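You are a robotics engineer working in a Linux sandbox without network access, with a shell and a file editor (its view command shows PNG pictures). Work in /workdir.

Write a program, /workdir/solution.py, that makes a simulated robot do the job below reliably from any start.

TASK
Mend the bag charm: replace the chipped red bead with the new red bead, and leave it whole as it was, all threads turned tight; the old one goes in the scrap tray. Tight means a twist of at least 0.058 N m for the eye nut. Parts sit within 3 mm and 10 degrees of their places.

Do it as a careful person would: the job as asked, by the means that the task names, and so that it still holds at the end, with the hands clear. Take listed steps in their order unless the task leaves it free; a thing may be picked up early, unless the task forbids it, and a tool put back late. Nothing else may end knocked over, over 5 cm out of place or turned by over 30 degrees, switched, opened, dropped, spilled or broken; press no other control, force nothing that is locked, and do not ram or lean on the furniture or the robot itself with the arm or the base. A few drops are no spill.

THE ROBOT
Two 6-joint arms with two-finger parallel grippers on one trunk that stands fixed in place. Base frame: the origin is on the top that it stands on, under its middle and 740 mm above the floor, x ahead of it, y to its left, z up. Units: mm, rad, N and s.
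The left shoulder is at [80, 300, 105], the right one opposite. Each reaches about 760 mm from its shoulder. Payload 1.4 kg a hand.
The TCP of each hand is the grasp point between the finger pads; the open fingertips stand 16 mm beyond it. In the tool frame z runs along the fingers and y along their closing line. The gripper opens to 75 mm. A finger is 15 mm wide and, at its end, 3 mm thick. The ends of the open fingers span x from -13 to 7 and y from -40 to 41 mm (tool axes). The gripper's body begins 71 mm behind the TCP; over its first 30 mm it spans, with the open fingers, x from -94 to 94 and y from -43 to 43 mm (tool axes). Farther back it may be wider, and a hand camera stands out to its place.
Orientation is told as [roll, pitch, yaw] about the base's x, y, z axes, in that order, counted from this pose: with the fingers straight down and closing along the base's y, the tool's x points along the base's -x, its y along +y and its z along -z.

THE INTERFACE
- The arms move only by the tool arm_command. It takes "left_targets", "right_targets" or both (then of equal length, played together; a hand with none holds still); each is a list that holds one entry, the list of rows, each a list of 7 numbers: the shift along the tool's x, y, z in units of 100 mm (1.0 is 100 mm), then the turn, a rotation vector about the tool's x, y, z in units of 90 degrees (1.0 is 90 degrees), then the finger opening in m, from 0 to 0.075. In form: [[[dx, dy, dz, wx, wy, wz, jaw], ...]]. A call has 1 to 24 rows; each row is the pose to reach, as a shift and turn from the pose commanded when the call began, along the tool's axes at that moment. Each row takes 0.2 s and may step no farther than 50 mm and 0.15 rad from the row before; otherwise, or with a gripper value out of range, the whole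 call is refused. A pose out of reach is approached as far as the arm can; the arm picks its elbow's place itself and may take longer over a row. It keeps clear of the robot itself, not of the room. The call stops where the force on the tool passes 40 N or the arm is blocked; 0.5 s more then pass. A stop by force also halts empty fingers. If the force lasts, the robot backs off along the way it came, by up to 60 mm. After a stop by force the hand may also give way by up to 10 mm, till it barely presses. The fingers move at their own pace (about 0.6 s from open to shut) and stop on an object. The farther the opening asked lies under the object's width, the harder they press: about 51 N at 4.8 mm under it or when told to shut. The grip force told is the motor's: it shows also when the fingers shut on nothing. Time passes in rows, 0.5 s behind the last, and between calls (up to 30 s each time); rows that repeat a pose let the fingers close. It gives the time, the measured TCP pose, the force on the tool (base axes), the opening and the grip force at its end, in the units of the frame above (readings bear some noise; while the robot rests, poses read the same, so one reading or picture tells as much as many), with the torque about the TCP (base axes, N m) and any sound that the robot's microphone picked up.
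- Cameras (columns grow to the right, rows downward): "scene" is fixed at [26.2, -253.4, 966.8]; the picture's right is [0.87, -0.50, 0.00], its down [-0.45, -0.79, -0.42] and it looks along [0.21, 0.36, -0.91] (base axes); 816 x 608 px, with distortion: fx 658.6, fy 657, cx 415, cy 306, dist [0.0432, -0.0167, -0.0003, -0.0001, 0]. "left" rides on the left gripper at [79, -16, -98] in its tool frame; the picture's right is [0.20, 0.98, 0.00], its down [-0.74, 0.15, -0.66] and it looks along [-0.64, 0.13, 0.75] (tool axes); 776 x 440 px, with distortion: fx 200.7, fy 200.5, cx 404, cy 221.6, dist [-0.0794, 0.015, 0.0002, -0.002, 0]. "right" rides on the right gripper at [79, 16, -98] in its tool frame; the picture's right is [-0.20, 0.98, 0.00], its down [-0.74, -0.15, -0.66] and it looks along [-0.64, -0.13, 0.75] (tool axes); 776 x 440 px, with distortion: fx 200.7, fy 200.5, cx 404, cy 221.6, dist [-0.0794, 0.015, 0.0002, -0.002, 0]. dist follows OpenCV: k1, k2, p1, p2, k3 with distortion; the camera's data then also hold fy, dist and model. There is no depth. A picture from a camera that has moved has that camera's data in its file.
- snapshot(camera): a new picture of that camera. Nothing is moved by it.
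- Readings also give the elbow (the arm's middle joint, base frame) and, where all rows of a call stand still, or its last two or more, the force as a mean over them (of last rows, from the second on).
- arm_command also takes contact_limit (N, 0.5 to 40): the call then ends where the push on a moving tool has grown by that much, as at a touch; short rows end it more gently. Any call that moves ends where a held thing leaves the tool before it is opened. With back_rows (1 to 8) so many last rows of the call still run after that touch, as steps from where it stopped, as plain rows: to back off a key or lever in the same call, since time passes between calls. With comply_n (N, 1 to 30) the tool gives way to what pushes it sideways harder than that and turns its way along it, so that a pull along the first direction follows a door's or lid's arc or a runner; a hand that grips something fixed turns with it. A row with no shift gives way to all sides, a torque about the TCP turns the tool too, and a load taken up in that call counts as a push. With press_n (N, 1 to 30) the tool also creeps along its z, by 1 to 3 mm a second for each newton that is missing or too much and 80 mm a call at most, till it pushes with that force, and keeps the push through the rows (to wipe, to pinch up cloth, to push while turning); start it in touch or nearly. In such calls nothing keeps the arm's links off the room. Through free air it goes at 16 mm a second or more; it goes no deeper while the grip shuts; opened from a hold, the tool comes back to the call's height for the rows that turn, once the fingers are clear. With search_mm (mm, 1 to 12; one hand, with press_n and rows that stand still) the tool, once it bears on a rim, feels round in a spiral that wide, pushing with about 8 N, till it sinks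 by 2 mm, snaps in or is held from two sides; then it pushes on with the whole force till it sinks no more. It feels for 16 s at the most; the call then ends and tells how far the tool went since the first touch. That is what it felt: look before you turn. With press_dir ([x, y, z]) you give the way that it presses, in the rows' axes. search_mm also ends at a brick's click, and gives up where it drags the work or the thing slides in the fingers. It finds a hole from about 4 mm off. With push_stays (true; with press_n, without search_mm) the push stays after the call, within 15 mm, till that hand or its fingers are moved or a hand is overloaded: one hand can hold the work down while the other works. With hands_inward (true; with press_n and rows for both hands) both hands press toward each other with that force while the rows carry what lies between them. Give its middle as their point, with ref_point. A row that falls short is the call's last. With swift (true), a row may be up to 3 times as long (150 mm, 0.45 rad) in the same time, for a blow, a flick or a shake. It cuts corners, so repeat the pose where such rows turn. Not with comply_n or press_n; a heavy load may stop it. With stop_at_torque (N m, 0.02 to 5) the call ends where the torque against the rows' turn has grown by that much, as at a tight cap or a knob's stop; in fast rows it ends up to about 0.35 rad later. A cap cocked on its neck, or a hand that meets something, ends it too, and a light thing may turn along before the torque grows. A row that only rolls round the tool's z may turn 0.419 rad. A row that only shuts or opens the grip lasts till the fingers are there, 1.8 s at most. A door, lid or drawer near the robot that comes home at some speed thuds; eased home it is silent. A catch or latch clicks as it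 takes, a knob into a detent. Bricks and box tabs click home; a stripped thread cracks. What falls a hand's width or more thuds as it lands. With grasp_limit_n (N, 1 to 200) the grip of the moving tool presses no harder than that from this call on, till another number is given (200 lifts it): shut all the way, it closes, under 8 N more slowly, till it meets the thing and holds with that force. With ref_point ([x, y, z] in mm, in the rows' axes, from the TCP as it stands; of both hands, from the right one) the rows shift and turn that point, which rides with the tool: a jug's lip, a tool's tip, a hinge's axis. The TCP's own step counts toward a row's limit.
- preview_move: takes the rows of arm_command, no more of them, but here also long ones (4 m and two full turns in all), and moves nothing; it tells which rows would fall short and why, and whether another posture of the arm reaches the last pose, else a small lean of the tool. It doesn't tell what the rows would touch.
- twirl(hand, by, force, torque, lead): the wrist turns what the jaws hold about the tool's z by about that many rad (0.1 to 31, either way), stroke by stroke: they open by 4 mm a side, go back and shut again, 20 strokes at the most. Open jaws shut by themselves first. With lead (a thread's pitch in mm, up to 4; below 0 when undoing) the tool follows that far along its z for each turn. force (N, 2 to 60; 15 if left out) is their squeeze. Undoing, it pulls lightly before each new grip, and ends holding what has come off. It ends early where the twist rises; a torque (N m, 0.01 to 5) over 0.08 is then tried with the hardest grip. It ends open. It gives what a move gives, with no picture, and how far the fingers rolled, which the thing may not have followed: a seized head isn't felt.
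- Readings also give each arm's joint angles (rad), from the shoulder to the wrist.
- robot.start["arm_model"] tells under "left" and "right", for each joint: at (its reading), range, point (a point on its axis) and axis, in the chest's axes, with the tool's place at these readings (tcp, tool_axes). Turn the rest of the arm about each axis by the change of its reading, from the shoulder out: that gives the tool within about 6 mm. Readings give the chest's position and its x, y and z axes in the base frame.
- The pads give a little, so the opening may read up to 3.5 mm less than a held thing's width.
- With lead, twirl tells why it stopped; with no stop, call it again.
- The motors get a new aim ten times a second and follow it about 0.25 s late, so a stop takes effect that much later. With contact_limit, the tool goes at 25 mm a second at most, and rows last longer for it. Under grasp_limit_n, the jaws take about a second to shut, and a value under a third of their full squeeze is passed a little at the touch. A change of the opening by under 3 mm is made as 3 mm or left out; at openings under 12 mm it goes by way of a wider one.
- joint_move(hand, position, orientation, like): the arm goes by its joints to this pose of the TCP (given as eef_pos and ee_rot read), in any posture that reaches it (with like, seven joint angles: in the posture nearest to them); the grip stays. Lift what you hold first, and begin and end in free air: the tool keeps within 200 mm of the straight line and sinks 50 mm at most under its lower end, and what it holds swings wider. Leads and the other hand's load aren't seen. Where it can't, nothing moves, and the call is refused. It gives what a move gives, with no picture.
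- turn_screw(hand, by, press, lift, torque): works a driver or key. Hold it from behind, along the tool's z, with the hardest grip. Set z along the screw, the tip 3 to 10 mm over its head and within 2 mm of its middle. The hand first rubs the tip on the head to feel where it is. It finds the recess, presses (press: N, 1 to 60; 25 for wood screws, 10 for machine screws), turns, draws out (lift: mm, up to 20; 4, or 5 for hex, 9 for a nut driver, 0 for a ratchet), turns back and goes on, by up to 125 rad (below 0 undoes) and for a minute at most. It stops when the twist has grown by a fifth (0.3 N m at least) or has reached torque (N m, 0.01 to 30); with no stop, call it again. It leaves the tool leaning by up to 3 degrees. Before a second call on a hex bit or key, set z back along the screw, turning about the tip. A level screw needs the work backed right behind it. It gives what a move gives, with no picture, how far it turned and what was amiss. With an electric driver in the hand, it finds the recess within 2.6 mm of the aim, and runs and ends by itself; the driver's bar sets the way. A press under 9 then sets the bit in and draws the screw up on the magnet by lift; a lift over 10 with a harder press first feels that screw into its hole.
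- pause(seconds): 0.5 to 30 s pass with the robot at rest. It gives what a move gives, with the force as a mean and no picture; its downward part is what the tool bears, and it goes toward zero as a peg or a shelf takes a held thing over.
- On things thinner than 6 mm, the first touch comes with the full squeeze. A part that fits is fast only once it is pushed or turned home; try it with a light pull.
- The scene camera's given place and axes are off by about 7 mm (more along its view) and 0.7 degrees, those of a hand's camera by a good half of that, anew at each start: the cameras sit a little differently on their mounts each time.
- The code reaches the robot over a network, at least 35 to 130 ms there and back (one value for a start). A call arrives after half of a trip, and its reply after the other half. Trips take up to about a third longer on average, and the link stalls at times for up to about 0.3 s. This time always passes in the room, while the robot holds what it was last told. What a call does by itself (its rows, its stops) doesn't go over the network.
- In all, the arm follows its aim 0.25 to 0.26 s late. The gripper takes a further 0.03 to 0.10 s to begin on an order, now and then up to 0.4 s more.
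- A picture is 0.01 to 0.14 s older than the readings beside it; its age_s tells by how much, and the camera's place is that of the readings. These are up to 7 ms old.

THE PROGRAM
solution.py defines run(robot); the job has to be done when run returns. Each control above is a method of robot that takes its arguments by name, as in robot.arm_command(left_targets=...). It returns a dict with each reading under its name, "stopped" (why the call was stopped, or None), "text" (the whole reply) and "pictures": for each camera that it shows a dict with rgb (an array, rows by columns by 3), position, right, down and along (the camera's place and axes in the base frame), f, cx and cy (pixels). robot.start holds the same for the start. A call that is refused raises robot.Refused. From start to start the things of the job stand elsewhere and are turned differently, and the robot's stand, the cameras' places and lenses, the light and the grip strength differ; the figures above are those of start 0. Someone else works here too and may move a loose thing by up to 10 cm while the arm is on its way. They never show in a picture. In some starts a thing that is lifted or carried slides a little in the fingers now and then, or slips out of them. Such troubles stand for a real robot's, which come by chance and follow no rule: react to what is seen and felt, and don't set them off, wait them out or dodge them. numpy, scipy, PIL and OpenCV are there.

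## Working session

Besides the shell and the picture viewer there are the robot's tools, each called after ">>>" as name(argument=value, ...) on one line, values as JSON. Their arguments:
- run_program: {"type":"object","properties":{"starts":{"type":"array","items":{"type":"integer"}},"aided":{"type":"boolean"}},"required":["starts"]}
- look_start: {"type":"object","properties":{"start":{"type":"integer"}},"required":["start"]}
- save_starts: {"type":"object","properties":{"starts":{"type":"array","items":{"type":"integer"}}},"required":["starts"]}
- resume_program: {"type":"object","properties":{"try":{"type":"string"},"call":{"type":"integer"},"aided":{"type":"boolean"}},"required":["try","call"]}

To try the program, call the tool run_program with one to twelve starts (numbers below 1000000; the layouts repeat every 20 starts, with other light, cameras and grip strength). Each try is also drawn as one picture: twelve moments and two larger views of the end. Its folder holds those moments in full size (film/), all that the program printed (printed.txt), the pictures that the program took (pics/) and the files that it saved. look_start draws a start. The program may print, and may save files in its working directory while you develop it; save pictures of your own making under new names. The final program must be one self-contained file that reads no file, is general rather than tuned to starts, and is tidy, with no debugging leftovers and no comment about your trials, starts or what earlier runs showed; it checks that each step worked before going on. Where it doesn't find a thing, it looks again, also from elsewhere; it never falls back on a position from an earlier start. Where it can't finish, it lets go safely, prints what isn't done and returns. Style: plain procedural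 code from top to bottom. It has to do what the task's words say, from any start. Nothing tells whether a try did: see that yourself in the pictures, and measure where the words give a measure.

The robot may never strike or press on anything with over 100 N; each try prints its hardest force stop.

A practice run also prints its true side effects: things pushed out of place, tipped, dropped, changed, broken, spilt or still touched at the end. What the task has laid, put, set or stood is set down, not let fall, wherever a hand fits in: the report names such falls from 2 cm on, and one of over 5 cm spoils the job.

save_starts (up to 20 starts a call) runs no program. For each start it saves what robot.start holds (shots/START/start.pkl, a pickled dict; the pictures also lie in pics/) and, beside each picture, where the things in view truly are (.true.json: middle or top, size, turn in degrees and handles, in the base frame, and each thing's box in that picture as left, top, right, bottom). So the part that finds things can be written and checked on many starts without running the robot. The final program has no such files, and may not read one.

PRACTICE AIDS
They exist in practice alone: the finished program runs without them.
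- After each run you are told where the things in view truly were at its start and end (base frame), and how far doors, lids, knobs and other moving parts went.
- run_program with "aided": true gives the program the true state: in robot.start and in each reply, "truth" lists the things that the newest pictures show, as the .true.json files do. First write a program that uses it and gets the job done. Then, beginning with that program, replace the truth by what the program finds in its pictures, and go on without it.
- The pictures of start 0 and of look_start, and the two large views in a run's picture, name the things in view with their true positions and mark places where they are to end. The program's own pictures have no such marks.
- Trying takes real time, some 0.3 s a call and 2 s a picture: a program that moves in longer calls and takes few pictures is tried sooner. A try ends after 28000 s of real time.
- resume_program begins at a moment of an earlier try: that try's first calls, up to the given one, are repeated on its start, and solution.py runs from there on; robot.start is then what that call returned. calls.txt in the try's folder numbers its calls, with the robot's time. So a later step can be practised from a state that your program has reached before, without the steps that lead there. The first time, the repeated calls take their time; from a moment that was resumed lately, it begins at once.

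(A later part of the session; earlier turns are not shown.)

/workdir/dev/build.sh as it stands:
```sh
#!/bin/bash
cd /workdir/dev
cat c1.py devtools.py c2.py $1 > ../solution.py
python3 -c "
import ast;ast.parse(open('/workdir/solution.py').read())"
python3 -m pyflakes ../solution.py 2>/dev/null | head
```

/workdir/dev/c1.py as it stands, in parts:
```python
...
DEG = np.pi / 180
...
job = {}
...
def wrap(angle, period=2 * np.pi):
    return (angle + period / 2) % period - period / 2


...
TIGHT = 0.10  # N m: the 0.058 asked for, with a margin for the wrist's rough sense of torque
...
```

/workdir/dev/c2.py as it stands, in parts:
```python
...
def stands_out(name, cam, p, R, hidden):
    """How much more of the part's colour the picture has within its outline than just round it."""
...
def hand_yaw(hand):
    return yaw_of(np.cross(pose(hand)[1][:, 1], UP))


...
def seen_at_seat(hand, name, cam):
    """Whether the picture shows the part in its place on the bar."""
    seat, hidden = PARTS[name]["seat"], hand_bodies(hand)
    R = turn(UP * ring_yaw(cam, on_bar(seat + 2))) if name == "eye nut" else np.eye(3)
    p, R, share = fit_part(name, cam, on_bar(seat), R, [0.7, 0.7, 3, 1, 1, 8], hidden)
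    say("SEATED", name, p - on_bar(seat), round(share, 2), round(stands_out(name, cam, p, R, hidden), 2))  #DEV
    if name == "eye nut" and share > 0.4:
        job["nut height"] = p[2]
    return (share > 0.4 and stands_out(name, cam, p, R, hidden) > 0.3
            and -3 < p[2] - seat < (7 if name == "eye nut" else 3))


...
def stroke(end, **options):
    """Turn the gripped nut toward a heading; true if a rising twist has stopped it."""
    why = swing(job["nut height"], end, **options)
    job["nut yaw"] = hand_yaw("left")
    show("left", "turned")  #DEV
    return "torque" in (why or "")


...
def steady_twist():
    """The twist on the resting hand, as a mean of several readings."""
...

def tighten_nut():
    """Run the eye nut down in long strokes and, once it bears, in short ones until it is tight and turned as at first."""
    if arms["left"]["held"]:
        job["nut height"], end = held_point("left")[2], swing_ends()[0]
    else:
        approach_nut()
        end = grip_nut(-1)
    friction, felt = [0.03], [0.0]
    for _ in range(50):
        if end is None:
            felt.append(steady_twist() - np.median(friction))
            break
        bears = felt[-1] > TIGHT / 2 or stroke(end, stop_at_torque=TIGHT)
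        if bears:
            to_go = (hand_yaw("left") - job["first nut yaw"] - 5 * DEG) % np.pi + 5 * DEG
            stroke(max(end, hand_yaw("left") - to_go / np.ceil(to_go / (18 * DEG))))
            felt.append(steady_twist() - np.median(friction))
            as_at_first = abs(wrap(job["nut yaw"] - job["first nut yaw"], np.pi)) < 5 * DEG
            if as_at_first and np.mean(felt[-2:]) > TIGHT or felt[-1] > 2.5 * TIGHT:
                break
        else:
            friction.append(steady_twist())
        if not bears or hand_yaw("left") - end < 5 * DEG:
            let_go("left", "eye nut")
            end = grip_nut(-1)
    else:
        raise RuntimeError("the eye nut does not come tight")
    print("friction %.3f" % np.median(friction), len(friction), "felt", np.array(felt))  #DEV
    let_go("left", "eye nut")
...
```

>>> run_program(starts=[90,255,203,273,11,260,274])

```text
start 90: the program ran to its end; ended at 655 s after 463 calls; force stops 0; side effects: none; picture: runs/040_start90/film.png
truly, at the start (base frame, mm): wooden bead middle [255.0, 150.0, 50.0], turned -90.0 degrees; turquoise bead middle [255.0, 150.0, 69.0], turned -90.0 degrees; brass spacer bead middle [255.0, 150.0, 83.0], turned -90.0 degrees; red bead middle [208.0, 19.0, 16.0], turned -115.0 degrees; brass spacer bead middle [255.0, 150.0, 115.0], turned -90.0 degrees; cream bead middle [255.0, 150.0, 128.0], turned -90.0 degrees; eye nut middle [255.0, 150.0, 152.0], turned -90.0 degrees; chipped red bead middle [255.0, 150.0, 99.0], turned -90.0 degrees; bead sorting tray middle [285.0, 345.0, 5.0], turned -90.0 degrees; charm bar middle [255.0, 150.0, 80.0], turned -90.0 degrees; scrap tray middle [280.0, -110.0, 9.0], turned -90.0 degrees; leaflet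 middle [627.0, 150.0, 203.0], turned -90.0 degrees; new bead tray middle [208.0, 19.0, 5.0], turned -115.0 degrees
truly, at the end (base frame, mm): wooden bead middle [255.0, 150.0, 50.0], turned -85.0 degrees; turquoise bead middle [255.0, 150.0, 69.0], turned -85.0 degrees; brass spacer bead middle [255.0, 150.0, 83.0], turned -85.0 degrees; red bead middle [255.0, 150.0, 99.0], turned -121.0 degrees; brass spacer bead middle [255.0, 150.0, 115.0], turned -84.0 degrees; cream bead middle [256.0, 150.0, 128.0], turned -85.0 degrees; eye nut middle [255.0, 150.0, 152.0], turned -89.0 degrees; chipped red bead middle [282.0, -104.0, 16.0], turned -62.0 degrees; charm scrap top [280.0, -110.0, 4.0], turned -90.0 degrees; bead sorting tray middle [285.0, 344.0, 5.0], turned -90.0 degrees; charm bar middle [255.0, 150.0, 80.0], turned -92.0 degrees; scrap tray middle [280.0, -110.0, 9.0], turned -90.0 degrees; new bead tray middle [208.0, 19.0, 5.0], turned -115.0 degrees; leaflet middle [627.0, 150.0, 203.0], turned -90.0 degrees
friction 0.022 13 felt [0.   0.13 0.14 0.15]
The eye nut is down on its seat and took a twist of 0.15 N m.
The charm is mended, and the chipped bead lies in the scrap tray.

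start 255: the program ran to its end; ended at 718 s after 524 calls; force stops 0; side effects: none; picture: runs/040_start255/film.png
truly, at the start (base frame, mm): wooden bead middle [255.0, 100.0, 50.0], turned -90.0 degrees; turquoise bead middle [255.0, 100.0, 69.0], turned -90.0 degrees; brass spacer bead middle [255.0, 100.0, 83.0], turned -90.0 degrees; red bead middle [335.0, -26.0, 16.0], turned -106.0 degrees; brass spacer bead middle [255.0, 100.0, 115.0], turned -90.0 degrees; cream bead middle [255.0, 100.0, 128.0], turned -90.0 degrees; eye nut middle [255.0, 100.0, 152.0], turned -90.0 degrees; chipped red bead middle [255.0, 100.0, 99.0], turned -90.0 degrees; charm scrap top [280.0, -160.0, 4.0], turned -90.0 degrees; bead sorting tray middle [285.0, 295.0, 5.0], turned -90.0 degrees; scrap tray middle [280.0, -160.0, 9.0], turned -90.0 degrees; charm bar middle [255.0, 100.0, 80.0], turned -90.0 degrees; leaflet middle [616.0, 91.0, 203.0], turned -90.0 degrees; new bead tray middle [335.0, -26.0, 5.0], turned -106.0 degrees
truly, at the end (base frame, mm): wooden bead middle [255.0, 100.0, 50.0], turned -91.0 degrees; turquoise bead middle [255.0, 100.0, 69.0], turned -91.0 degrees; brass spacer bead middle [255.0, 100.0, 83.0], turned -92.0 degrees; red bead middle [255.0, 100.0, 99.0], turned -137.0 degrees; brass spacer bead middle [255.0, 100.0, 115.0], turned -90.0 degrees; cream bead middle [255.0, 100.0, 128.0], turned -13.0 degrees; eye nut middle [255.0, 100.0, 152.0], turned -87.0 degrees; chipped red bead middle [283.0, -153.0, 16.0], turned -71.0 degrees; charm scrap top [280.0, -160.0, 4.0], turned -90.0 degrees; bead sorting tray middle [281.0, 294.0, 5.0], turned -91.0 degrees; scrap tray middle [280.0, -160.0, 9.0], turned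 -90.0 degrees; charm bar middle [255.0, 100.0, 80.0], turned -91.0 degrees; new bead tray middle [335.0, -26.0, 5.0], turned -106.0 degrees; leaflet middle [616.0, 91.0, 203.0], turned -90.0 degrees
friction 0.015 13 felt [0.   0.14 0.13 0.15]
The eye nut is down on its seat and took a twist of 0.15 N m.
The charm is mended, and the chipped bead lies in the scrap tray.

start 203: the program ran to its end; ended at 622 s after 468 calls; force stops 0; side effects: none; picture: runs/040_start203/film.png
truly, at the start (base frame, mm): wooden bead middle [255.0, 100.0, 50.0], turned -90.0 degrees; turquoise bead middle [255.0, 100.0, 69.0], turned -90.0 degrees; brass spacer bead middle [255.0, 100.0, 83.0], turned -90.0 degrees; red bead middle [273.0, -17.0, 16.0], turned -89.0 degrees; brass spacer bead middle [255.0, 100.0, 115.0], turned -90.0 degrees; cream bead middle [255.0, 100.0, 128.0], turned -90.0 degrees; eye nut middle [255.0, 100.0, 152.0], turned -90.0 degrees; chipped red bead middle [255.0, 100.0, 99.0], turned -90.0 degrees; charm scrap top [280.0, -160.0, 4.0], turned -90.0 degrees; bead sorting tray middle [285.0, 295.0, 5.0], turned -90.0 degrees; scrap tray middle [280.0, -160.0, 9.0], turned -90.0 degrees; charm bar middle [255.0, 100.0, 80.0], turned -90.0 degrees; leaflet middle [627.0, 100.0, 203.0], turned -90.0 degrees; new bead tray middle [273.0, -17.0, 5.0], turned -89.0 degrees
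truly, at the end (base frame, mm): wooden bead middle [255.0, 100.0, 50.0], turned -97.0 degrees; turquoise bead middle [255.0, 100.0, 69.0], turned -97.0 degrees; brass spacer bead middle [255.0, 100.0, 83.0], turned -97.0 degrees; red bead middle [255.0, 100.0, 99.0], turned -131.0 degrees; brass spacer bead middle [255.0, 100.0, 115.0], turned -98.0 degrees; cream bead middle [255.0, 100.0, 128.0], turned -99.0 degrees; eye nut middle [255.0, 100.0, 152.0], turned -88.0 degrees; chipped red bead middle [288.0, -151.0, 16.0], turned -77.0 degrees; charm scrap top [280.0, -160.0, 4.0], turned -90.0 degrees; bead sorting tray middle [286.0, 296.0, 5.0], turned -90.0 degrees; scrap tray middle [280.0, -160.0, 9.0], turned -90.0 degrees; charm bar middle [255.0, 100.0, 80.0], turned -92.0 degrees; new bead tray middle [273.0, -17.0, 5.0], turned -89.0 degrees; leaflet middle [627.0, 100.0, 203.0], turned -90.0 degrees
Setback: the cream bead is not to be seen at its seat.
friction 0.026 13 felt [0.   0.1  0.13 0.18]
The eye nut is down on its seat and took a twist of 0.18 N m.
The charm is mended, and the chipped bead lies in the scrap tray.

start 273: the program ran to its end; ended at 624 s after 460 calls; force stops 0; side effects: none; picture: runs/040_start273/film.png
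truly, at the start (base frame, mm): wooden bead middle [255.0, 0.0, 50.0], turned -90.0 degrees; turquoise bead middle [255.0, 0.0, 69.0], turned -90.0 degrees; brass spacer bead middle [255.0, 0.0, 83.0], turned -90.0 degrees; red bead middle [308.0, -134.0, 16.0], turned -71.0 degrees; brass spacer bead middle [255.0, 0.0, 115.0], turned -90.0 degrees; cream bead middle [255.0, 0.0, 128.0], turned -90.0 degrees; eye nut middle [255.0, 0.0, 152.0], turned -90.0 degrees; chipped red bead middle [255.0, 0.0, 99.0], turned -90.0 degrees; charm scrap top [280.0, -260.0, 4.0], turned -90.0 degrees; scrap tray middle [280.0, -260.0, 9.0], turned -90.0 degrees; bead sorting tray middle [285.0, 195.0, 5.0], turned -90.0 degrees; new bead tray middle [308.0, -134.0, 5.0], turned -71.0 degrees; charm bar middle [255.0, 0.0, 80.0], turned -90.0 degrees; leaflet middle [627.0, 0.0, 203.0], turned -90.0 degrees
truly, at the end (base frame, mm): wooden bead middle [255.0, 0.0, 50.0], turned -92.0 degrees; turquoise bead middle [255.0, 0.0, 69.0], turned -93.0 degrees; brass spacer bead middle [255.0, 0.0, 83.0], turned -93.0 degrees; red bead middle [255.0, 0.0, 99.0], turned -86.0 degrees; brass spacer bead middle [255.0, 0.0, 115.0], turned -131.0 degrees; cream bead middle [255.0, 0.0, 128.0], turned -87.0 degrees; eye nut middle [255.0, 0.0, 152.0], turned -90.0 degrees; chipped red bead middle [287.0, -255.0, 16.0], turned -89.0 degrees; charm scrap top [280.0, -260.0, 4.0], turned -90.0 degrees; scrap tray middle [280.0, -260.0, 9.0], turned -90.0 degrees; bead sorting tray middle [285.0, 194.0, 5.0], turned -90.0 degrees; new bead tray middle [308.0, -134.0, 5.0], turned -71.0 degrees; charm bar middle [255.0, 0.0, 80.0], turned -92.0 degrees
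Setback: the spacer is no longer where it was seen.
friction 0.021 13 felt [0.   0.1  0.15 0.14]
The eye nut is down on its seat and took a twist of 0.14 N m.
The charm is mended, and the chipped bead lies in the scrap tray.

start 11: the program ran to its end; ended at 632 s after 472 calls; force stops 0; side effects: none; picture: runs/040_start11/film.png
truly, at the start (base frame, mm): wooden bead middle [255.0, 50.0, 50.0], turned -90.0 degrees; turquoise bead middle [255.0, 50.0, 69.0], turned -90.0 degrees; brass spacer bead middle [255.0, 50.0, 83.0], turned -90.0 degrees; red bead middle [215.0, -86.0, 16.0], turned -86.0 degrees; brass spacer bead middle [255.0, 50.0, 115.0], turned -90.0 degrees; cream bead middle [255.0, 50.0, 128.0], turned -90.0 degrees; eye nut middle [255.0, 50.0, 152.0], turned -90.0 degrees; chipped red bead middle [255.0, 50.0, 99.0], turned -90.0 degrees; charm scrap top [280.0, -210.0, 4.0], turned -90.0 degrees; bead sorting tray middle [285.0, 245.0, 5.0], turned -90.0 degrees; scrap tray middle [280.0, -210.0, 9.0], turned -90.0 degrees; charm bar middle [255.0, 50.0, 80.0], turned -90.0 degrees; new bead tray middle [215.0, -86.0, 5.0], turned -86.0 degrees; leaflet middle [623.0, 69.0, 203.0], turned -90.0 degrees
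truly, at the end (base frame, mm): wooden bead middle [255.0, 50.0, 50.0], turned -88.0 degrees; turquoise bead middle [255.0, 50.0, 69.0], turned -85.0 degrees; brass spacer bead middle [255.0, 50.0, 83.0], turned -86.0 degrees; red bead middle [255.0, 50.0, 99.0], turned -111.0 degrees; brass spacer bead middle [255.0, 50.0, 115.0], turned -87.0 degrees; cream bead middle [255.0, 50.0, 128.0], turned -79.0 degrees; eye nut middle [255.0, 50.0, 152.0], turned -88.0 degrees; chipped red bead middle [287.0, -206.0, 16.0], turned -70.0 degrees; charm scrap top [280.0, -210.0, 4.0], turned -90.0 degrees; bead sorting tray middle [284.0, 244.0, 5.0], turned -90.0 degrees; scrap tray middle [280.0, -210.0, 9.0], turned -90.0 degrees; new bead tray middle [215.0, -86.0, 5.0], turned -86.0 degrees; charm bar middle [255.0, 50.0, 80.0], turned -92.0 degrees
friction 0.011 13 felt [0.   0.12 0.13 0.15]
The eye nut is down on its seat and took a twist of 0.15 N m.
The charm is mended, and the chipped bead lies in the scrap tray.

start 260: the program ran to its end; ended at 647 s after 478 calls; force stops 0; side effects: none; picture: runs/040_start260/film.png
truly, at the start (base frame, mm): wooden bead middle [205.0, 100.0, 50.0], turned -90.0 degrees; turquoise bead middle [205.0, 100.0, 69.0], turned -90.0 degrees; brass spacer bead middle [205.0, 100.0, 83.0], turned -90.0 degrees; red bead middle [263.0, -41.0, 16.0], turned -116.0 degrees; brass spacer bead middle [205.0, 100.0, 115.0], turned -90.0 degrees; cream bead middle [205.0, 100.0, 128.0], turned -90.0 degrees; eye nut middle [205.0, 100.0, 152.0], turned -90.0 degrees; chipped red bead middle [205.0, 100.0, 99.0], turned -90.0 degrees; charm scrap top [230.0, -160.0, 4.0], turned -90.0 degrees; bead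 sorting tray middle [235.0, 295.0, 5.0], turned -90.0 degrees; scrap tray middle [230.0, -160.0, 9.0], turned -90.0 degrees; leaflet middle [577.0, 100.0, 203.0], turned -90.0 degrees; charm bar middle [205.0, 100.0, 80.0], turned -90.0 degrees; new bead tray middle [263.0, -41.0, 5.0], turned -116.0 degrees
truly, at the end (base frame, mm): wooden bead middle [205.0, 100.0, 50.0], turned -95.0 degrees; turquoise bead middle [205.0, 100.0, 69.0], turned -95.0 degrees; brass spacer bead middle [205.0, 100.0, 83.0], turned -96.0 degrees; red bead middle [205.0, 100.0, 99.0], turned -147.0 degrees; brass spacer bead middle [205.0, 100.0, 115.0], turned -94.0 degrees; cream bead middle [205.0, 100.0, 128.0], turned -95.0 degrees; eye nut middle [205.0, 100.0, 152.0], turned 163.0 degrees; chipped red bead middle [232.0, -154.0, 16.0], turned -80.0 degrees; charm scrap top [230.0, -160.0, 4.0], turned -90.0 degrees; bead sorting tray middle [235.0, 295.0, 5.0], turned -90.0 degrees; scrap tray middle [230.0, -160.0, 9.0], turned -90.0 degrees; charm bar middle [205.0, 100.0, 80.0], turned -92.0 degrees; new bead tray middle [263.0, -41.0, 5.0], turned -116.0 degrees; leaflet middle [577.0, 100.0, 203.0], turned -90.0 degrees
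friction 0.016 13 felt [0.   0.12 0.12 0.12 0.22 0.26]
The eye nut is down on its seat and took a twist of 0.26 N m.
The charm is mended, and the chipped bead lies in the scrap tray.

start 274: the program ran to its end; ended at 622 s after 464 calls; force stops 0; side effects: none; picture: runs/040_start274/film.png
truly, at the start (base frame, mm): wooden bead middle [205.0, 100.0, 50.0], turned -90.0 degrees; turquoise bead middle [205.0, 100.0, 69.0], turned -90.0 degrees; brass spacer bead middle [205.0, 100.0, 83.0], turned -90.0 degrees; red bead middle [208.0, -42.0, 16.0], turned -106.0 degrees; brass spacer bead middle [205.0, 100.0, 115.0], turned -90.0 degrees; cream bead middle [205.0, 100.0, 128.0], turned -90.0 degrees; eye nut middle [205.0, 100.0, 152.0], turned -90.0 degrees; chipped red bead middle [205.0, 100.0, 99.0], turned -90.0 degrees; charm scrap top [230.0, -160.0, 4.0], turned -90.0 degrees; bead sorting tray middle [235.0, 295.0, 5.0], turned -90.0 degrees; scrap tray middle [230.0, -160.0, 9.0], turned -90.0 degrees; leaflet middle [570.0, 117.0, 203.0], turned -89.0 degrees; charm bar middle [205.0, 100.0, 80.0], turned -90.0 degrees; new bead tray middle [208.0, -42.0, 5.0], turned -106.0 degrees
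truly, at the end (base frame, mm): wooden bead middle [205.0, 100.0, 50.0], turned -88.0 degrees; turquoise bead middle [205.0, 100.0, 69.0], turned -88.0 degrees; brass spacer bead middle [205.0, 100.0, 83.0], turned -88.0 degrees; red bead middle [205.0, 100.0, 99.0], turned -146.0 degrees; brass spacer bead middle [205.0, 100.0, 115.0], turned -89.0 degrees; cream bead middle [205.0, 100.0, 128.0], turned -94.0 degrees; eye nut middle [205.0, 100.0, 152.0], turned -88.0 degrees; chipped red bead middle [233.0, -154.0, 16.0], turned -69.0 degrees; charm scrap top [230.0, -160.0, 4.0], turned -90.0 degrees; bead sorting tray middle [238.0, 297.0, 5.0], turned -90.0 degrees; scrap tray middle [230.0, -160.0, 9.0], turned -90.0 degrees; charm bar middle [205.0, 100.0, 80.0], turned -92.0 degrees; leaflet middle [570.0, 117.0, 203.0], turned -89.0 degrees; new bead tray middle [208.0, -42.0, 5.0], turned -106.0 degrees
friction 0.026 13 felt [0.   0.12 0.12 0.13]
The eye nut is down on its seat and took a twist of 0.13 N m.
The charm is mended, and the chipped bead lies in the scrap tray.
```

```bash
cd /workdir; grep -n -E "NUT|turned|shut eye|PUSH eye" runs/040_start260/say.txt | tail -32 | cut -c1-220; echo; grep -n -B14 -A8 "SETBACK" runs/040_start203/say.txt | cut -c1-200; echo; grep -n -B6 -A12 "SETBACK" runs/040_start273/say.txt | cut -c1-200
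```

```text
356:[ 465.6 c368] NUT z 159.50 yaw 59 share 0.85
357:[ 469.0 c372] shut eye nut l p [ -3.9  -0.7 169.1] yaw 15.9 tilt 28.1 F [0.8, -1.4, 1.9] T [0.03, -0.03, 0.03] w 3.1 50.7 
358:[ 475.2 c373] turned l p [  1.8   4.1 168.8] yaw -124.4 tilt 28.0 F [-1.7, 1.3, -2.1] T [-0.03, -0.01, 0.05] w 2.7 51.1 
361:[ 484.6 c380] NUT z 159.31 yaw 54 share 0.82
362:[ 485.7 c381] shut eye nut l p [ -4.3  -0.9 170.4] yaw 15.6 tilt 27.9 F [-0.1, 1.6, -0.5] T [-0.01, -0.02, -0.03] w 2.7 50.8 
363:[ 492.3 c382] turned l p [  1.7   3.7 169.6] yaw -124.5 tilt 28.0 F [-3.4, 0.7, -0.4] T [0.03, -0.04, 0.05] w 2.7 51.1 
366:[ 501.7 c389] NUT z 158.82 yaw 56 share 0.95
367:[ 503.6 c391] shut eye nut l p [ -4.8  -1.3 171. ] yaw 15.8 tilt 28.0 F [0.9, -0.6, 0.0] T [0.02, 0.01, 0.0] w 2.7 51.2 
368:[ 510.2 c392] turned l p [  2.5   3.7 170.5] yaw -124.3 tilt 28.1 F [-1.6, 1.0, -0.8] T [0.05, -0.02, 0.05] w 2.7 50.8 
371:[ 519.7 c399] NUT z 158.47 yaw 56 share 0.96
372:[ 522.4 c402] shut eye nut l p [ -4.   -0.7 169.8] yaw 15.6 tilt 28.6 F [1.2, -1.2, -0.2] T [0.0, -0.04, -0.03] w 2.7 50.6 
373:[ 528.7 c403] turned l p [  1.7   3.1 169.7] yaw -124.3 tilt 28.5 F [-4.3, 0.4, 0.1] T [0.0, -0.05, 0.05] w 2.7 50.8 
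376:[ 538.2 c410] NUT z 158.52 yaw 54 share 0.83
377:[ 540.2 c412] shut eye nut l p [ -4.6  -1.4 168.5] yaw 15.8 tilt 28.2 F [-0.4, 1.3, 0.3] T [0.02, 0.01, 0.06] w 2.7 51.4 
378:[ 546.0 c413] turned l p [  2.5   3.4 168.2] yaw -124.1 tilt 28.1 F [0.4, -0.7, 1.2] T [0.06, -0.02, 0.02] w 2.7 50.9 
381:[ 555.5 c420] NUT z 158.12 yaw 56 share 0.91
382:[ 556.7 c421] shut eye nut l p [ -3.6  -1.2 169.7] yaw 15.6 tilt 27.8 F [-0.1, -0.1, 0.2] T [-0.02, -0.03, 0.01] w 2.7 50.9 
383:[ 563.2 c422] turned l p [  1.7   4.6 169.4] yaw -124.2 tilt 28.0 F [-0.4, -2.4, 0.6] T [0.0, -0.02, 0.07] w 2.7 51.0 
386:[ 572.8 c429] NUT z 157.85 yaw 55 share 0.90
387:[ 574.1 c430] shut eye nut l p [ -4.5  -2.  169.1] yaw 15.3 tilt 27.9 F [1.2, 0.0, 0.2] T [-0.06, 0.01, -0.01] w 2.7 50.8 
388:[ 580.1 c431] turned l p [  2.3   4.  169.1] yaw -123.9 tilt 28.1 F [-1.7, -1.5, 0.2] T [0.01, -0.06, 0.07] w 2.7 51.1 
391:[ 589.6 c438] NUT z 157.76 yaw 50 share 0.85
392:[ 591.7 c440] shut eye nut l p [ -4.3  -1.5 168.5] yaw 15.8 tilt 28.0 F [0.2, -0.3, 0.2] T [0.02, -0.01, -0.07] w 2.7 50.8 
394:[ 599.6 c441] turned l p [  0.1   3.9 168.3] yaw -87.1 tilt 28.5 F [1.9, -1.7, 0.8] T [-0.01, 0.02, -0.08] w 2.7 50.7 stopped in row 17 (left hand): the torque grew by the amount asked; the commanded pose is now the 
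395:[ 600.6 c442] turned l p [  1.2   4.3 168.4] yaw -102.7 tilt 28.4 F [-0.1, -4.2, -1.0] T [0.0, -0.08, 0.24] w 2.7 51.0 
396:[ 606.0 c447] turned l p [  2.1   2.4 168.2] yaw -119.4 tilt 28.0 F [-0.4, -1.5, -0.1] T [0.06, -0.06, 0.23] w 2.7 51.4 
397:[ 611.2 c452] turned l p [  1.9   3.4 168.2] yaw -124.4 tilt 28.1 F [-2.1, -1.3, -3.3] T [0.01, -0.1, 0.27] w 2.7 50.6 
400:[ 621.0 c459] NUT z 157.47 yaw 54 share 0.85
401:[ 623.8 c462] shut eye nut l p [ -3.7  -1.5 168.6] yaw 15.8 tilt 28.2 F [-0.3, 1.2, 0.8] T [-0.02, 0.04, 0.1] w 2.7 51.3 
402:[ 625.1 c463] turned l p [ -3.7   0.9 168.3] yaw 0.2 tilt 28.3 F [-0.6, -3.2, 3.9] T [0.18, 0.14, 0.45] w 3.1 51.0 
403:[ 630.9 c468] turned l p [ -2.6   1.1 168.1] yaw -16.7 tilt 27.9 F [-0.8, -4.0, 4.5] T [0.2, 0.04, 0.45] w 3.1 51.1 
406:[ 636.1 c474] NUT z 157.52 yaw 168 share 0.87

291-[ 341.8 c277] shut cream bead l p [ 64.9 142.8  22.2] yaw -52.1 tilt 19.7 F [3.7, -2.4, 0.2] T [0.03, 0.03, 0.09] w 19.4 52.3 
292-[ 343.2 c279] FIT cream bead [-0.25  0.15 -0.    0.03 -0.57 -0.02 -1.21] 0.0:43/46 0.1:12/20
293-[ 343.2 c279] HELD cream bead [-0.29  0.15 11.49] [0.4  0.13] 0.82 19.4
294-[ 346.1 c281] FIT look left [-0.59  1.17  0.43  0.03  0.7   0.12] (133, 137) 0.86
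295-[ 346.1 c281] FIT cream bead [ 0.17  0.    0.02 -0.01  0.15 -0.   -1.88] 0.0:47/47 0.1:6/20
296-[ 346.1 c281] HELD cream bead [-0.46  0.15 11.53] [0.07 0.12] 0.78 19.4
297-[ 348.6 c285] FIT look left [-0.01  0.35 -0.02 -0.02 -0.2   0.21] (135, 137) 0.82
298-[ 348.6 c285] FIT cream bead [ 0.07  0.03 -0.06 -0.07 -0.14  0.   -1.73] 0.0:46/47 0.1:10/20
299-[ 348.6 c285] HELD cream bead [-0.5   0.18 11.61] [-0.04 -0.  ] 0.82 19.4
300-[ 350.3 c286] PUSH cream bead (0, 0) [-0.11 -0.45  2.98] [-0.09 -0.49 -5.19] [1.6, -0.9, 1.1]
301-[ 351.7 c287] SEAT [ 0.43 -0.68  0.4 ] [1.3, -1.0, 1.0]
302-[ 353.8 c290] FIT look left [-0.2   0.46  0.51 -0.01  0.04  0.1 ] (135, 137) 0.83
303-[ 353.8 c290] FIT cream bead [-0.12 -0.39 -0.06  0.   -0.01  0.2  -0.73] 0.0:67/82
304-[ 353.8 c290] SEATED cream bead [-0.12 -0.39 -0.06] 0.81 0.18
305:[ 353.8 c290] SETBACK the cream bead is not to be seen at its seat
306-[ 353.8 c291] FIT look left [-0.46  0.61 -0.22  0.42  0.61 -0.1 ] (135, 137) 0.82
307-[ 353.8 c291] FIT cream bead [13.46  2.5   0.74  0.   -0.01 -3.34  0.15] 0.0:14/94 0.1:0/26
308-[ 353.8 c291] FIT cream bead [12.92  5.95  0.89  1.54 -0.94 -1.06  0.27] 0.0:28/97 0.1:0/18
309-[ 353.8 c291] FIT cream bead [12.94  6.18  0.8   0.85  1.11  1.2   0.21] 0.0:26/97 0.1:0/23
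310-[ 353.8 c291] FIT cream bead [12.93  6.03  0.84 -0.04  1.    1.13  0.23] 0.0:28/97 0.1:0/23
311-[ 353.8 c291] FIT cream bead [12.93  6.04  0.79 -0.43  0.11  0.13  0.19] 0.0:26/97 0.1:0/25
312-[ 353.8 c291] FIT cream bead [12.92  6.04  0.83  1.02 -0.07 -0.84  0.22] 0.0:26/97 0.1:0/22
313-[ 353.8 c291] FIT cream bead [12.94  5.99  0.83  1.24 -0.35  0.78  0.22] 0.0:27/97 0.1:0/19

274-[ 315.7 c251] SEATED new bead [-0.27  0.14  1.21] 0.89 0.89
275-[ 315.7 c251] CHECKPOINT 3 251
276-[ 320.3 c253] ATTITUDE left spacer -72 20 0.0 0.1
277-[ 323.5 c255] FIT look left [ 0.84  0.6   0.08  0.1  -0.65  1.16] (78, 83) 0.75
278-[ 323.5 c255] FIT spacer [0. 0. 0. 0. 0. 0. 0.] 0.0:0/74 0.1:0/21
279-[ 323.5 c255] LOOSE spacer [ -4.47 180.37   9.04] [ 0.   -0.01  1.  ] 0.0
280:[ 323.5 c255] SETBACK the spacer is no longer where it was seen
281-[ 323.5 c256] FIT look left [ 0.01  0.14  0.13  0.03 -0.18  0.1 ] (77, 83) 0.74
282-[ 323.5 c256] FIT spacer [ 0.12 -0.35 -0.2   0.   -0.   -3.09 -0.13] 0.0:57/64 0.1:18/18
283-[ 323.5 c256] FIT spacer [ 1.53 -1.49 -1.47  6.93 10.62  5.79 -1.11] 0.0:52/65 0.1:12/19
284-[ 323.5 c256] FIT spacer [ 0.8  -0.99 -0.79  4.27 14.25  6.19 -0.61] 0.0:55/66 0.1:8/19
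285-[ 323.5 c256] FIT spacer [ 0.59 -1.07 -0.78 36.76  0.72 -4.15 -0.58] 0.0:59/66 0.1:19/19
286-[ 323.5 c256] FIT spacer [ 1.79 -1.61 -1.85 19.99 33.75  1.47 -1.33] 0.0:60/65 0.1:19/19
287-[ 323.5 c256] FIT spacer [ 1.57 -1.5  -1.58 29.35 25.61 -1.65 -1.15] 0.0:62/66 0.1:19/19
288-[ 323.5 c256] FIT spacer [ 0.99 -1.25 -1.07 32.91 16.1  -0.9  -0.8 ] 0.0:56/66 0.1:18/19
289-[ 323.5 c256] FIT spacer [ 0.21 -0.13 -0.17  6.75  8.78 -0.36 -0.13] 0.0:58/64 0.1:18/18
290-[ 323.5 c256] CAND spacer [ 67.15 187.67   8.3 ] [-0. -0.  1.] 0.9 0.62 True
291-[ 323.5 c257] ATTITUDE left spacer -31 20 0.0 0.7
292-[ 326.6 c259] FIT look left [-0.51 -2.19  0.73  0.43 -1.06 -0.69] (119, 124) 0.69
```

```bash
cd /workdir; ls runs/040_start203/pics | grep -E "^(28[5-9]|29[0-9])" | head; ls runs/040_start203 | grep fit_0290; grep -n "SEATED" runs/040_start203/say.txt; grep -n "CAND" runs/040_start203/say.txt | cut -c1-160; grep -h "SEATED" runs/0{24,27,35,40}_start*/say.txt | awk '{print $(NF-1), $NF, $0}' | grep cream | sort -k2 -n | head -8 | cut -c1-120
```

```text
285_left.json
285_left.png
287_left.json
287_left.png
294_left.json
294_left.png
296_left.json
296_left.png
fit_0290_139_look_left.jpg
fit_0290_140_cream_bead.jpg
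262:[ 308.4 c245] SEATED new bead [-0.22  0.04  0.27] 0.98 0.91
283:[ 333.8 c268] SEATED spacer [ 0.11 -0.13  2.12] 0.52 0.7
304:[ 353.8 c290] SEATED cream bead [-0.12 -0.39 -0.06] 0.81 0.18
363:[ 358.6 c293] SEATED cream bead [-0.14 -0.68 -0.06] 0.8 0.52
19:[   4.6 c7] CAND new bead [  22.04 -116.52   14.29] [0.34 0.9  0.28] 0.83 0.74 False
29:[  11.1 c10] CAND new bead [  22.29 -116.33   14.64] [-0.01 -0.    1.  ] 0.98 0.86 True
315:[ 353.8 c291] CAND cream bead [-54.29  24.98  13.28] [ 0.43 -0.57  0.7 ] 0.24 -0.18 False
324:[ 353.8 c291] CAND cream bead [-19.26  88.    12.84] [-0.21  0.89  0.4 ] 0.42 -0.02 False
333:[ 353.8 c291] CAND cream bead [33.68 89.89 11.59] [-0.29  0.88  0.39] 0.47 -0.17 False
342:[ 353.8 c291] CAND cream bead [105.81  -2.4   11.85] [ 0.69 -0.11  0.72] 0.0 -0.01 False
351:[ 353.8 c291] CAND cream bead [ -16.18 -155.14   12.83] [0.45 0.86 0.25] 0.47 0.3 False
360:[ 353.8 c291] CAND cream bead [  44.8  -157.09   10.95] [ 0.6  -0.8   0.07] 0.46 0.33 False
0.81 0.18 [ 353.8 c290] SEATED cream bead [-0.12 -0.39 -0.06] 0.81 0.18
0.96 0.37 [ 377.6 c307] SEATED cream bead [-0.46 -0.17 -1.04] 0.96 0.37
0.88 0.49 [ 361.8 c298] SEATED cream bead [-0.54 -0.18 -0.18] 0.88 0.49
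0.8 0.52 [ 358.6 c293] SEATED cream bead [-0.14 -0.68 -0.06] 0.8 0.52
0.83 0.53 [ 367.1 c311] SEATED cream bead [-0.31 -0.24 -0.78] 0.83 0.53
0.88 0.53 [ 377.5 c325] SEATED cream bead [0.44 0.06 0.74] 0.88 0.53
0.9 0.53 [ 385.3 c330] SEATED cream bead [-0.44 -0.11 -0.72] 0.9 0.53
0.84 0.54 [ 360.1 c308] SEATED cream bead [-0.6  -0.52 -0.64] 0.84 0.54
```

View /workdir/runs/040_start203/fit_0290_140_cream_bead.jpg

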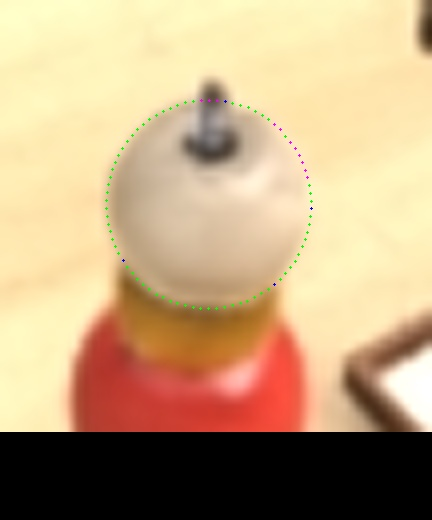

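```bash
cd /workdir/dev; cp c1.py c1_040.py; cp c2.py c2_040.py; python3 - <<'EOF'
s=open('c2.py').read()
old='''    return (share > 0.4 and stands_out(name, cam, p, R, hidden) > 0.3
            and -3 < p[2] - seat < (7 if name == "eye nut" else 3))
'''
new='''    seen = share > 0.75 or share > 0.4 and stands_out(name, cam, p, R, hidden) > 0.3
    return seen and -3 < p[2] - seat < (7 if name == "eye nut" else 3)
'''
assert old in s; s=s.replace(old,new)
old='''            to_go = (hand_yaw("left") - job["first nut yaw"] - 5 * DEG) % np.pi + 5 * DEG
            stroke(max(end, hand_yaw("left") - to_go / np.ceil(to_go / (18 * DEG))))
            felt.append(steady_twist() - np.median(friction))
            as_at_first = abs(wrap(job["nut yaw"] - job["first nut yaw"], np.pi)) < 5 * DEG
            if as_at_first and np.mean(felt[-2:]) > TIGHT or felt[-1] > 2.5 * TIGHT:
                break
'''
new='''            to_go = max(still_to_turn(), 7 * DEG)
            stroke(max(end, hand_yaw("left") - to_go / np.ceil(to_go / (18 * DEG))))
            felt.append(steady_twist() - np.median(friction))
            if still_to_turn() < 5 * DEG and np.mean(felt[-2:]) > TIGHT or felt[-1] > 2.5 * TIGHT:
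                break
'''
assert old in s; s=s.replace(old,new)
old='''def tighten_nut():
'''
new='''def still_to_turn():
    """How far the gripped nut has to go on for its eye to be turned as at first; below 0 if it is just past that."""
    return (hand_yaw("left") - job["first nut yaw"] + 22 * DEG) % np.pi - 22 * DEG


def tighten_nut():
'''
assert old in s; s=s.replace(old,new)
open('c2.py','w').write(s)
EOF
cat x_slip.py; grep -h "SEATED" ../runs/0*_start*/say.txt | awk '$(NF-1)<0.5' | cut -c1-120 | head -30
```

```text
PLAN = {}
class Proxy(Proxy):
    def arm_command(self, **kw):
        if "rng" not in PLAN:
            PLAN["rng"] = np.random.default_rng(int(abs(self.start["left_eef_pos"][2] * 1000 + self.start["right_eef_pos"][0] * 10)))
            PLAN["todo"] = set(PLAN["rng"].choice(8, SLIPS, replace=False).tolist()); PLAN["done"] = set()
        hand = "left" if "left_targets" in kw else "right"
        held = arms[hand]["held"]; rows = kw[hand + "_targets"][0]
        if held and held["name"] not in job["threaded"] and len(rows) >= 5 and sys._getframe(3).f_code.co_name == "travel":
            back = held["name"] == "new bead" or "new bead" in job["threaded"]
            k = ["eye nut", "cream bead", "spacer", "chipped bead"].index(held["name"]) if not back else 4 + ["new bead", "spacer", "cream bead", "eye nut"].index(held["name"])
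            if k in PLAN["todo"]:
                PLAN["todo"].remove(k)
                i = int(PLAN["rng"].integers(0, len(rows) - 3))
                for row in rows[i:i + 2]: row[6] = (opening(hand) + 8) / 1000
                say("INJECT", held["name"], k, i, len(rows))
                print("inject", held["name"], k)
        r = self.__getattr__("arm_command")(**kw)
        return r
SLIPS = 2
[ 279.0 c201] SEATED spacer [ 0.27 -0.1   5.5 ] 0.0 0.0
[ 382.3 c254] SEATED spacer [-1.55 -0.62  3.99] 0.0 0.0
[ 480.7 c307] SEATED spacer [0. 0. 0.] 0.0 0.0
[ 579.0 c360] SEATED spacer [0. 0. 0.] 0.0 0.0
[ 681.0 c413] SEATED spacer [-1.73 -0.64  3.43] 0.0 0.0
[ 779.1 c466] SEATED spacer [0. 0. 0.] 0.0 0.0
[ 878.7 c519] SEATED spacer [0. 0. 0.] 0.0 0.0
[ 980.4 c572] SEATED spacer [-0.37 -0.25  2.8 ] 0.0 0.0
[1077.3 c625] SEATED spacer [0. 0. 0.] 0.0 0.0
[ 203.4 c128] SEATED eye nut [-0.06  0.06 -1.55] 0.0 0.0
[ 232.5 c164] SEATED cream bead [ 0.01 -0.07  1.15] 0.22 0.04
[ 272.6 c194] SEATED spacer [ 0.3  -0.1   6.37] 0.0 0.0
[ 202.8 c128] SEATED eye nut [-0.12 -0.06 -1.41] 0.0 0.0
[ 299.0 c181] SEATED eye nut [-0.84 -0.   -4.53] 0.0 0.0
[ 393.9 c234] SEATED eye nut [-0.08  0.03 -1.4 ] 0.0 0.0
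[ 485.1 c287] SEATED eye nut [-0.07  0.03 -1.44] 0.0 0.0
[ 582.2 c340] SEATED eye nut [-0.38 -0.03 -1.56] 0.15 0.0
[ 678.3 c393] SEATED eye nut [-0.11  0.01 -1.29] 0.0 0.0
[ 770.7 c446] SEATED eye nut [-0.04  0.1  -1.53] 0.14 0.0
[ 870.9 c501] SEATED eye nut [-0.38 -0.04 -1.74] 0.0 0.0
[ 965.8 c554] SEATED eye nut [-0.05  0.1  -1.58] 0.12 0.0
[ 226.4 c155] SEATED cream bead [0.29 0.18 6.08] 0.3 0.07
[ 253.1 c180] SEATED cream bead [0.27 0.33 2.15] 0.35 0.07
[ 320.1 c244] SEATED chipped bead [0. 0. 0.] 0.0 0.0
[ 393.6 c315] SEATED spacer [-0.29 -0.24  3.02] 0.43 0.72
```

```bash
cd /workdir; bash dev/build.sh x_slip.py
```

```text
(no output)
```

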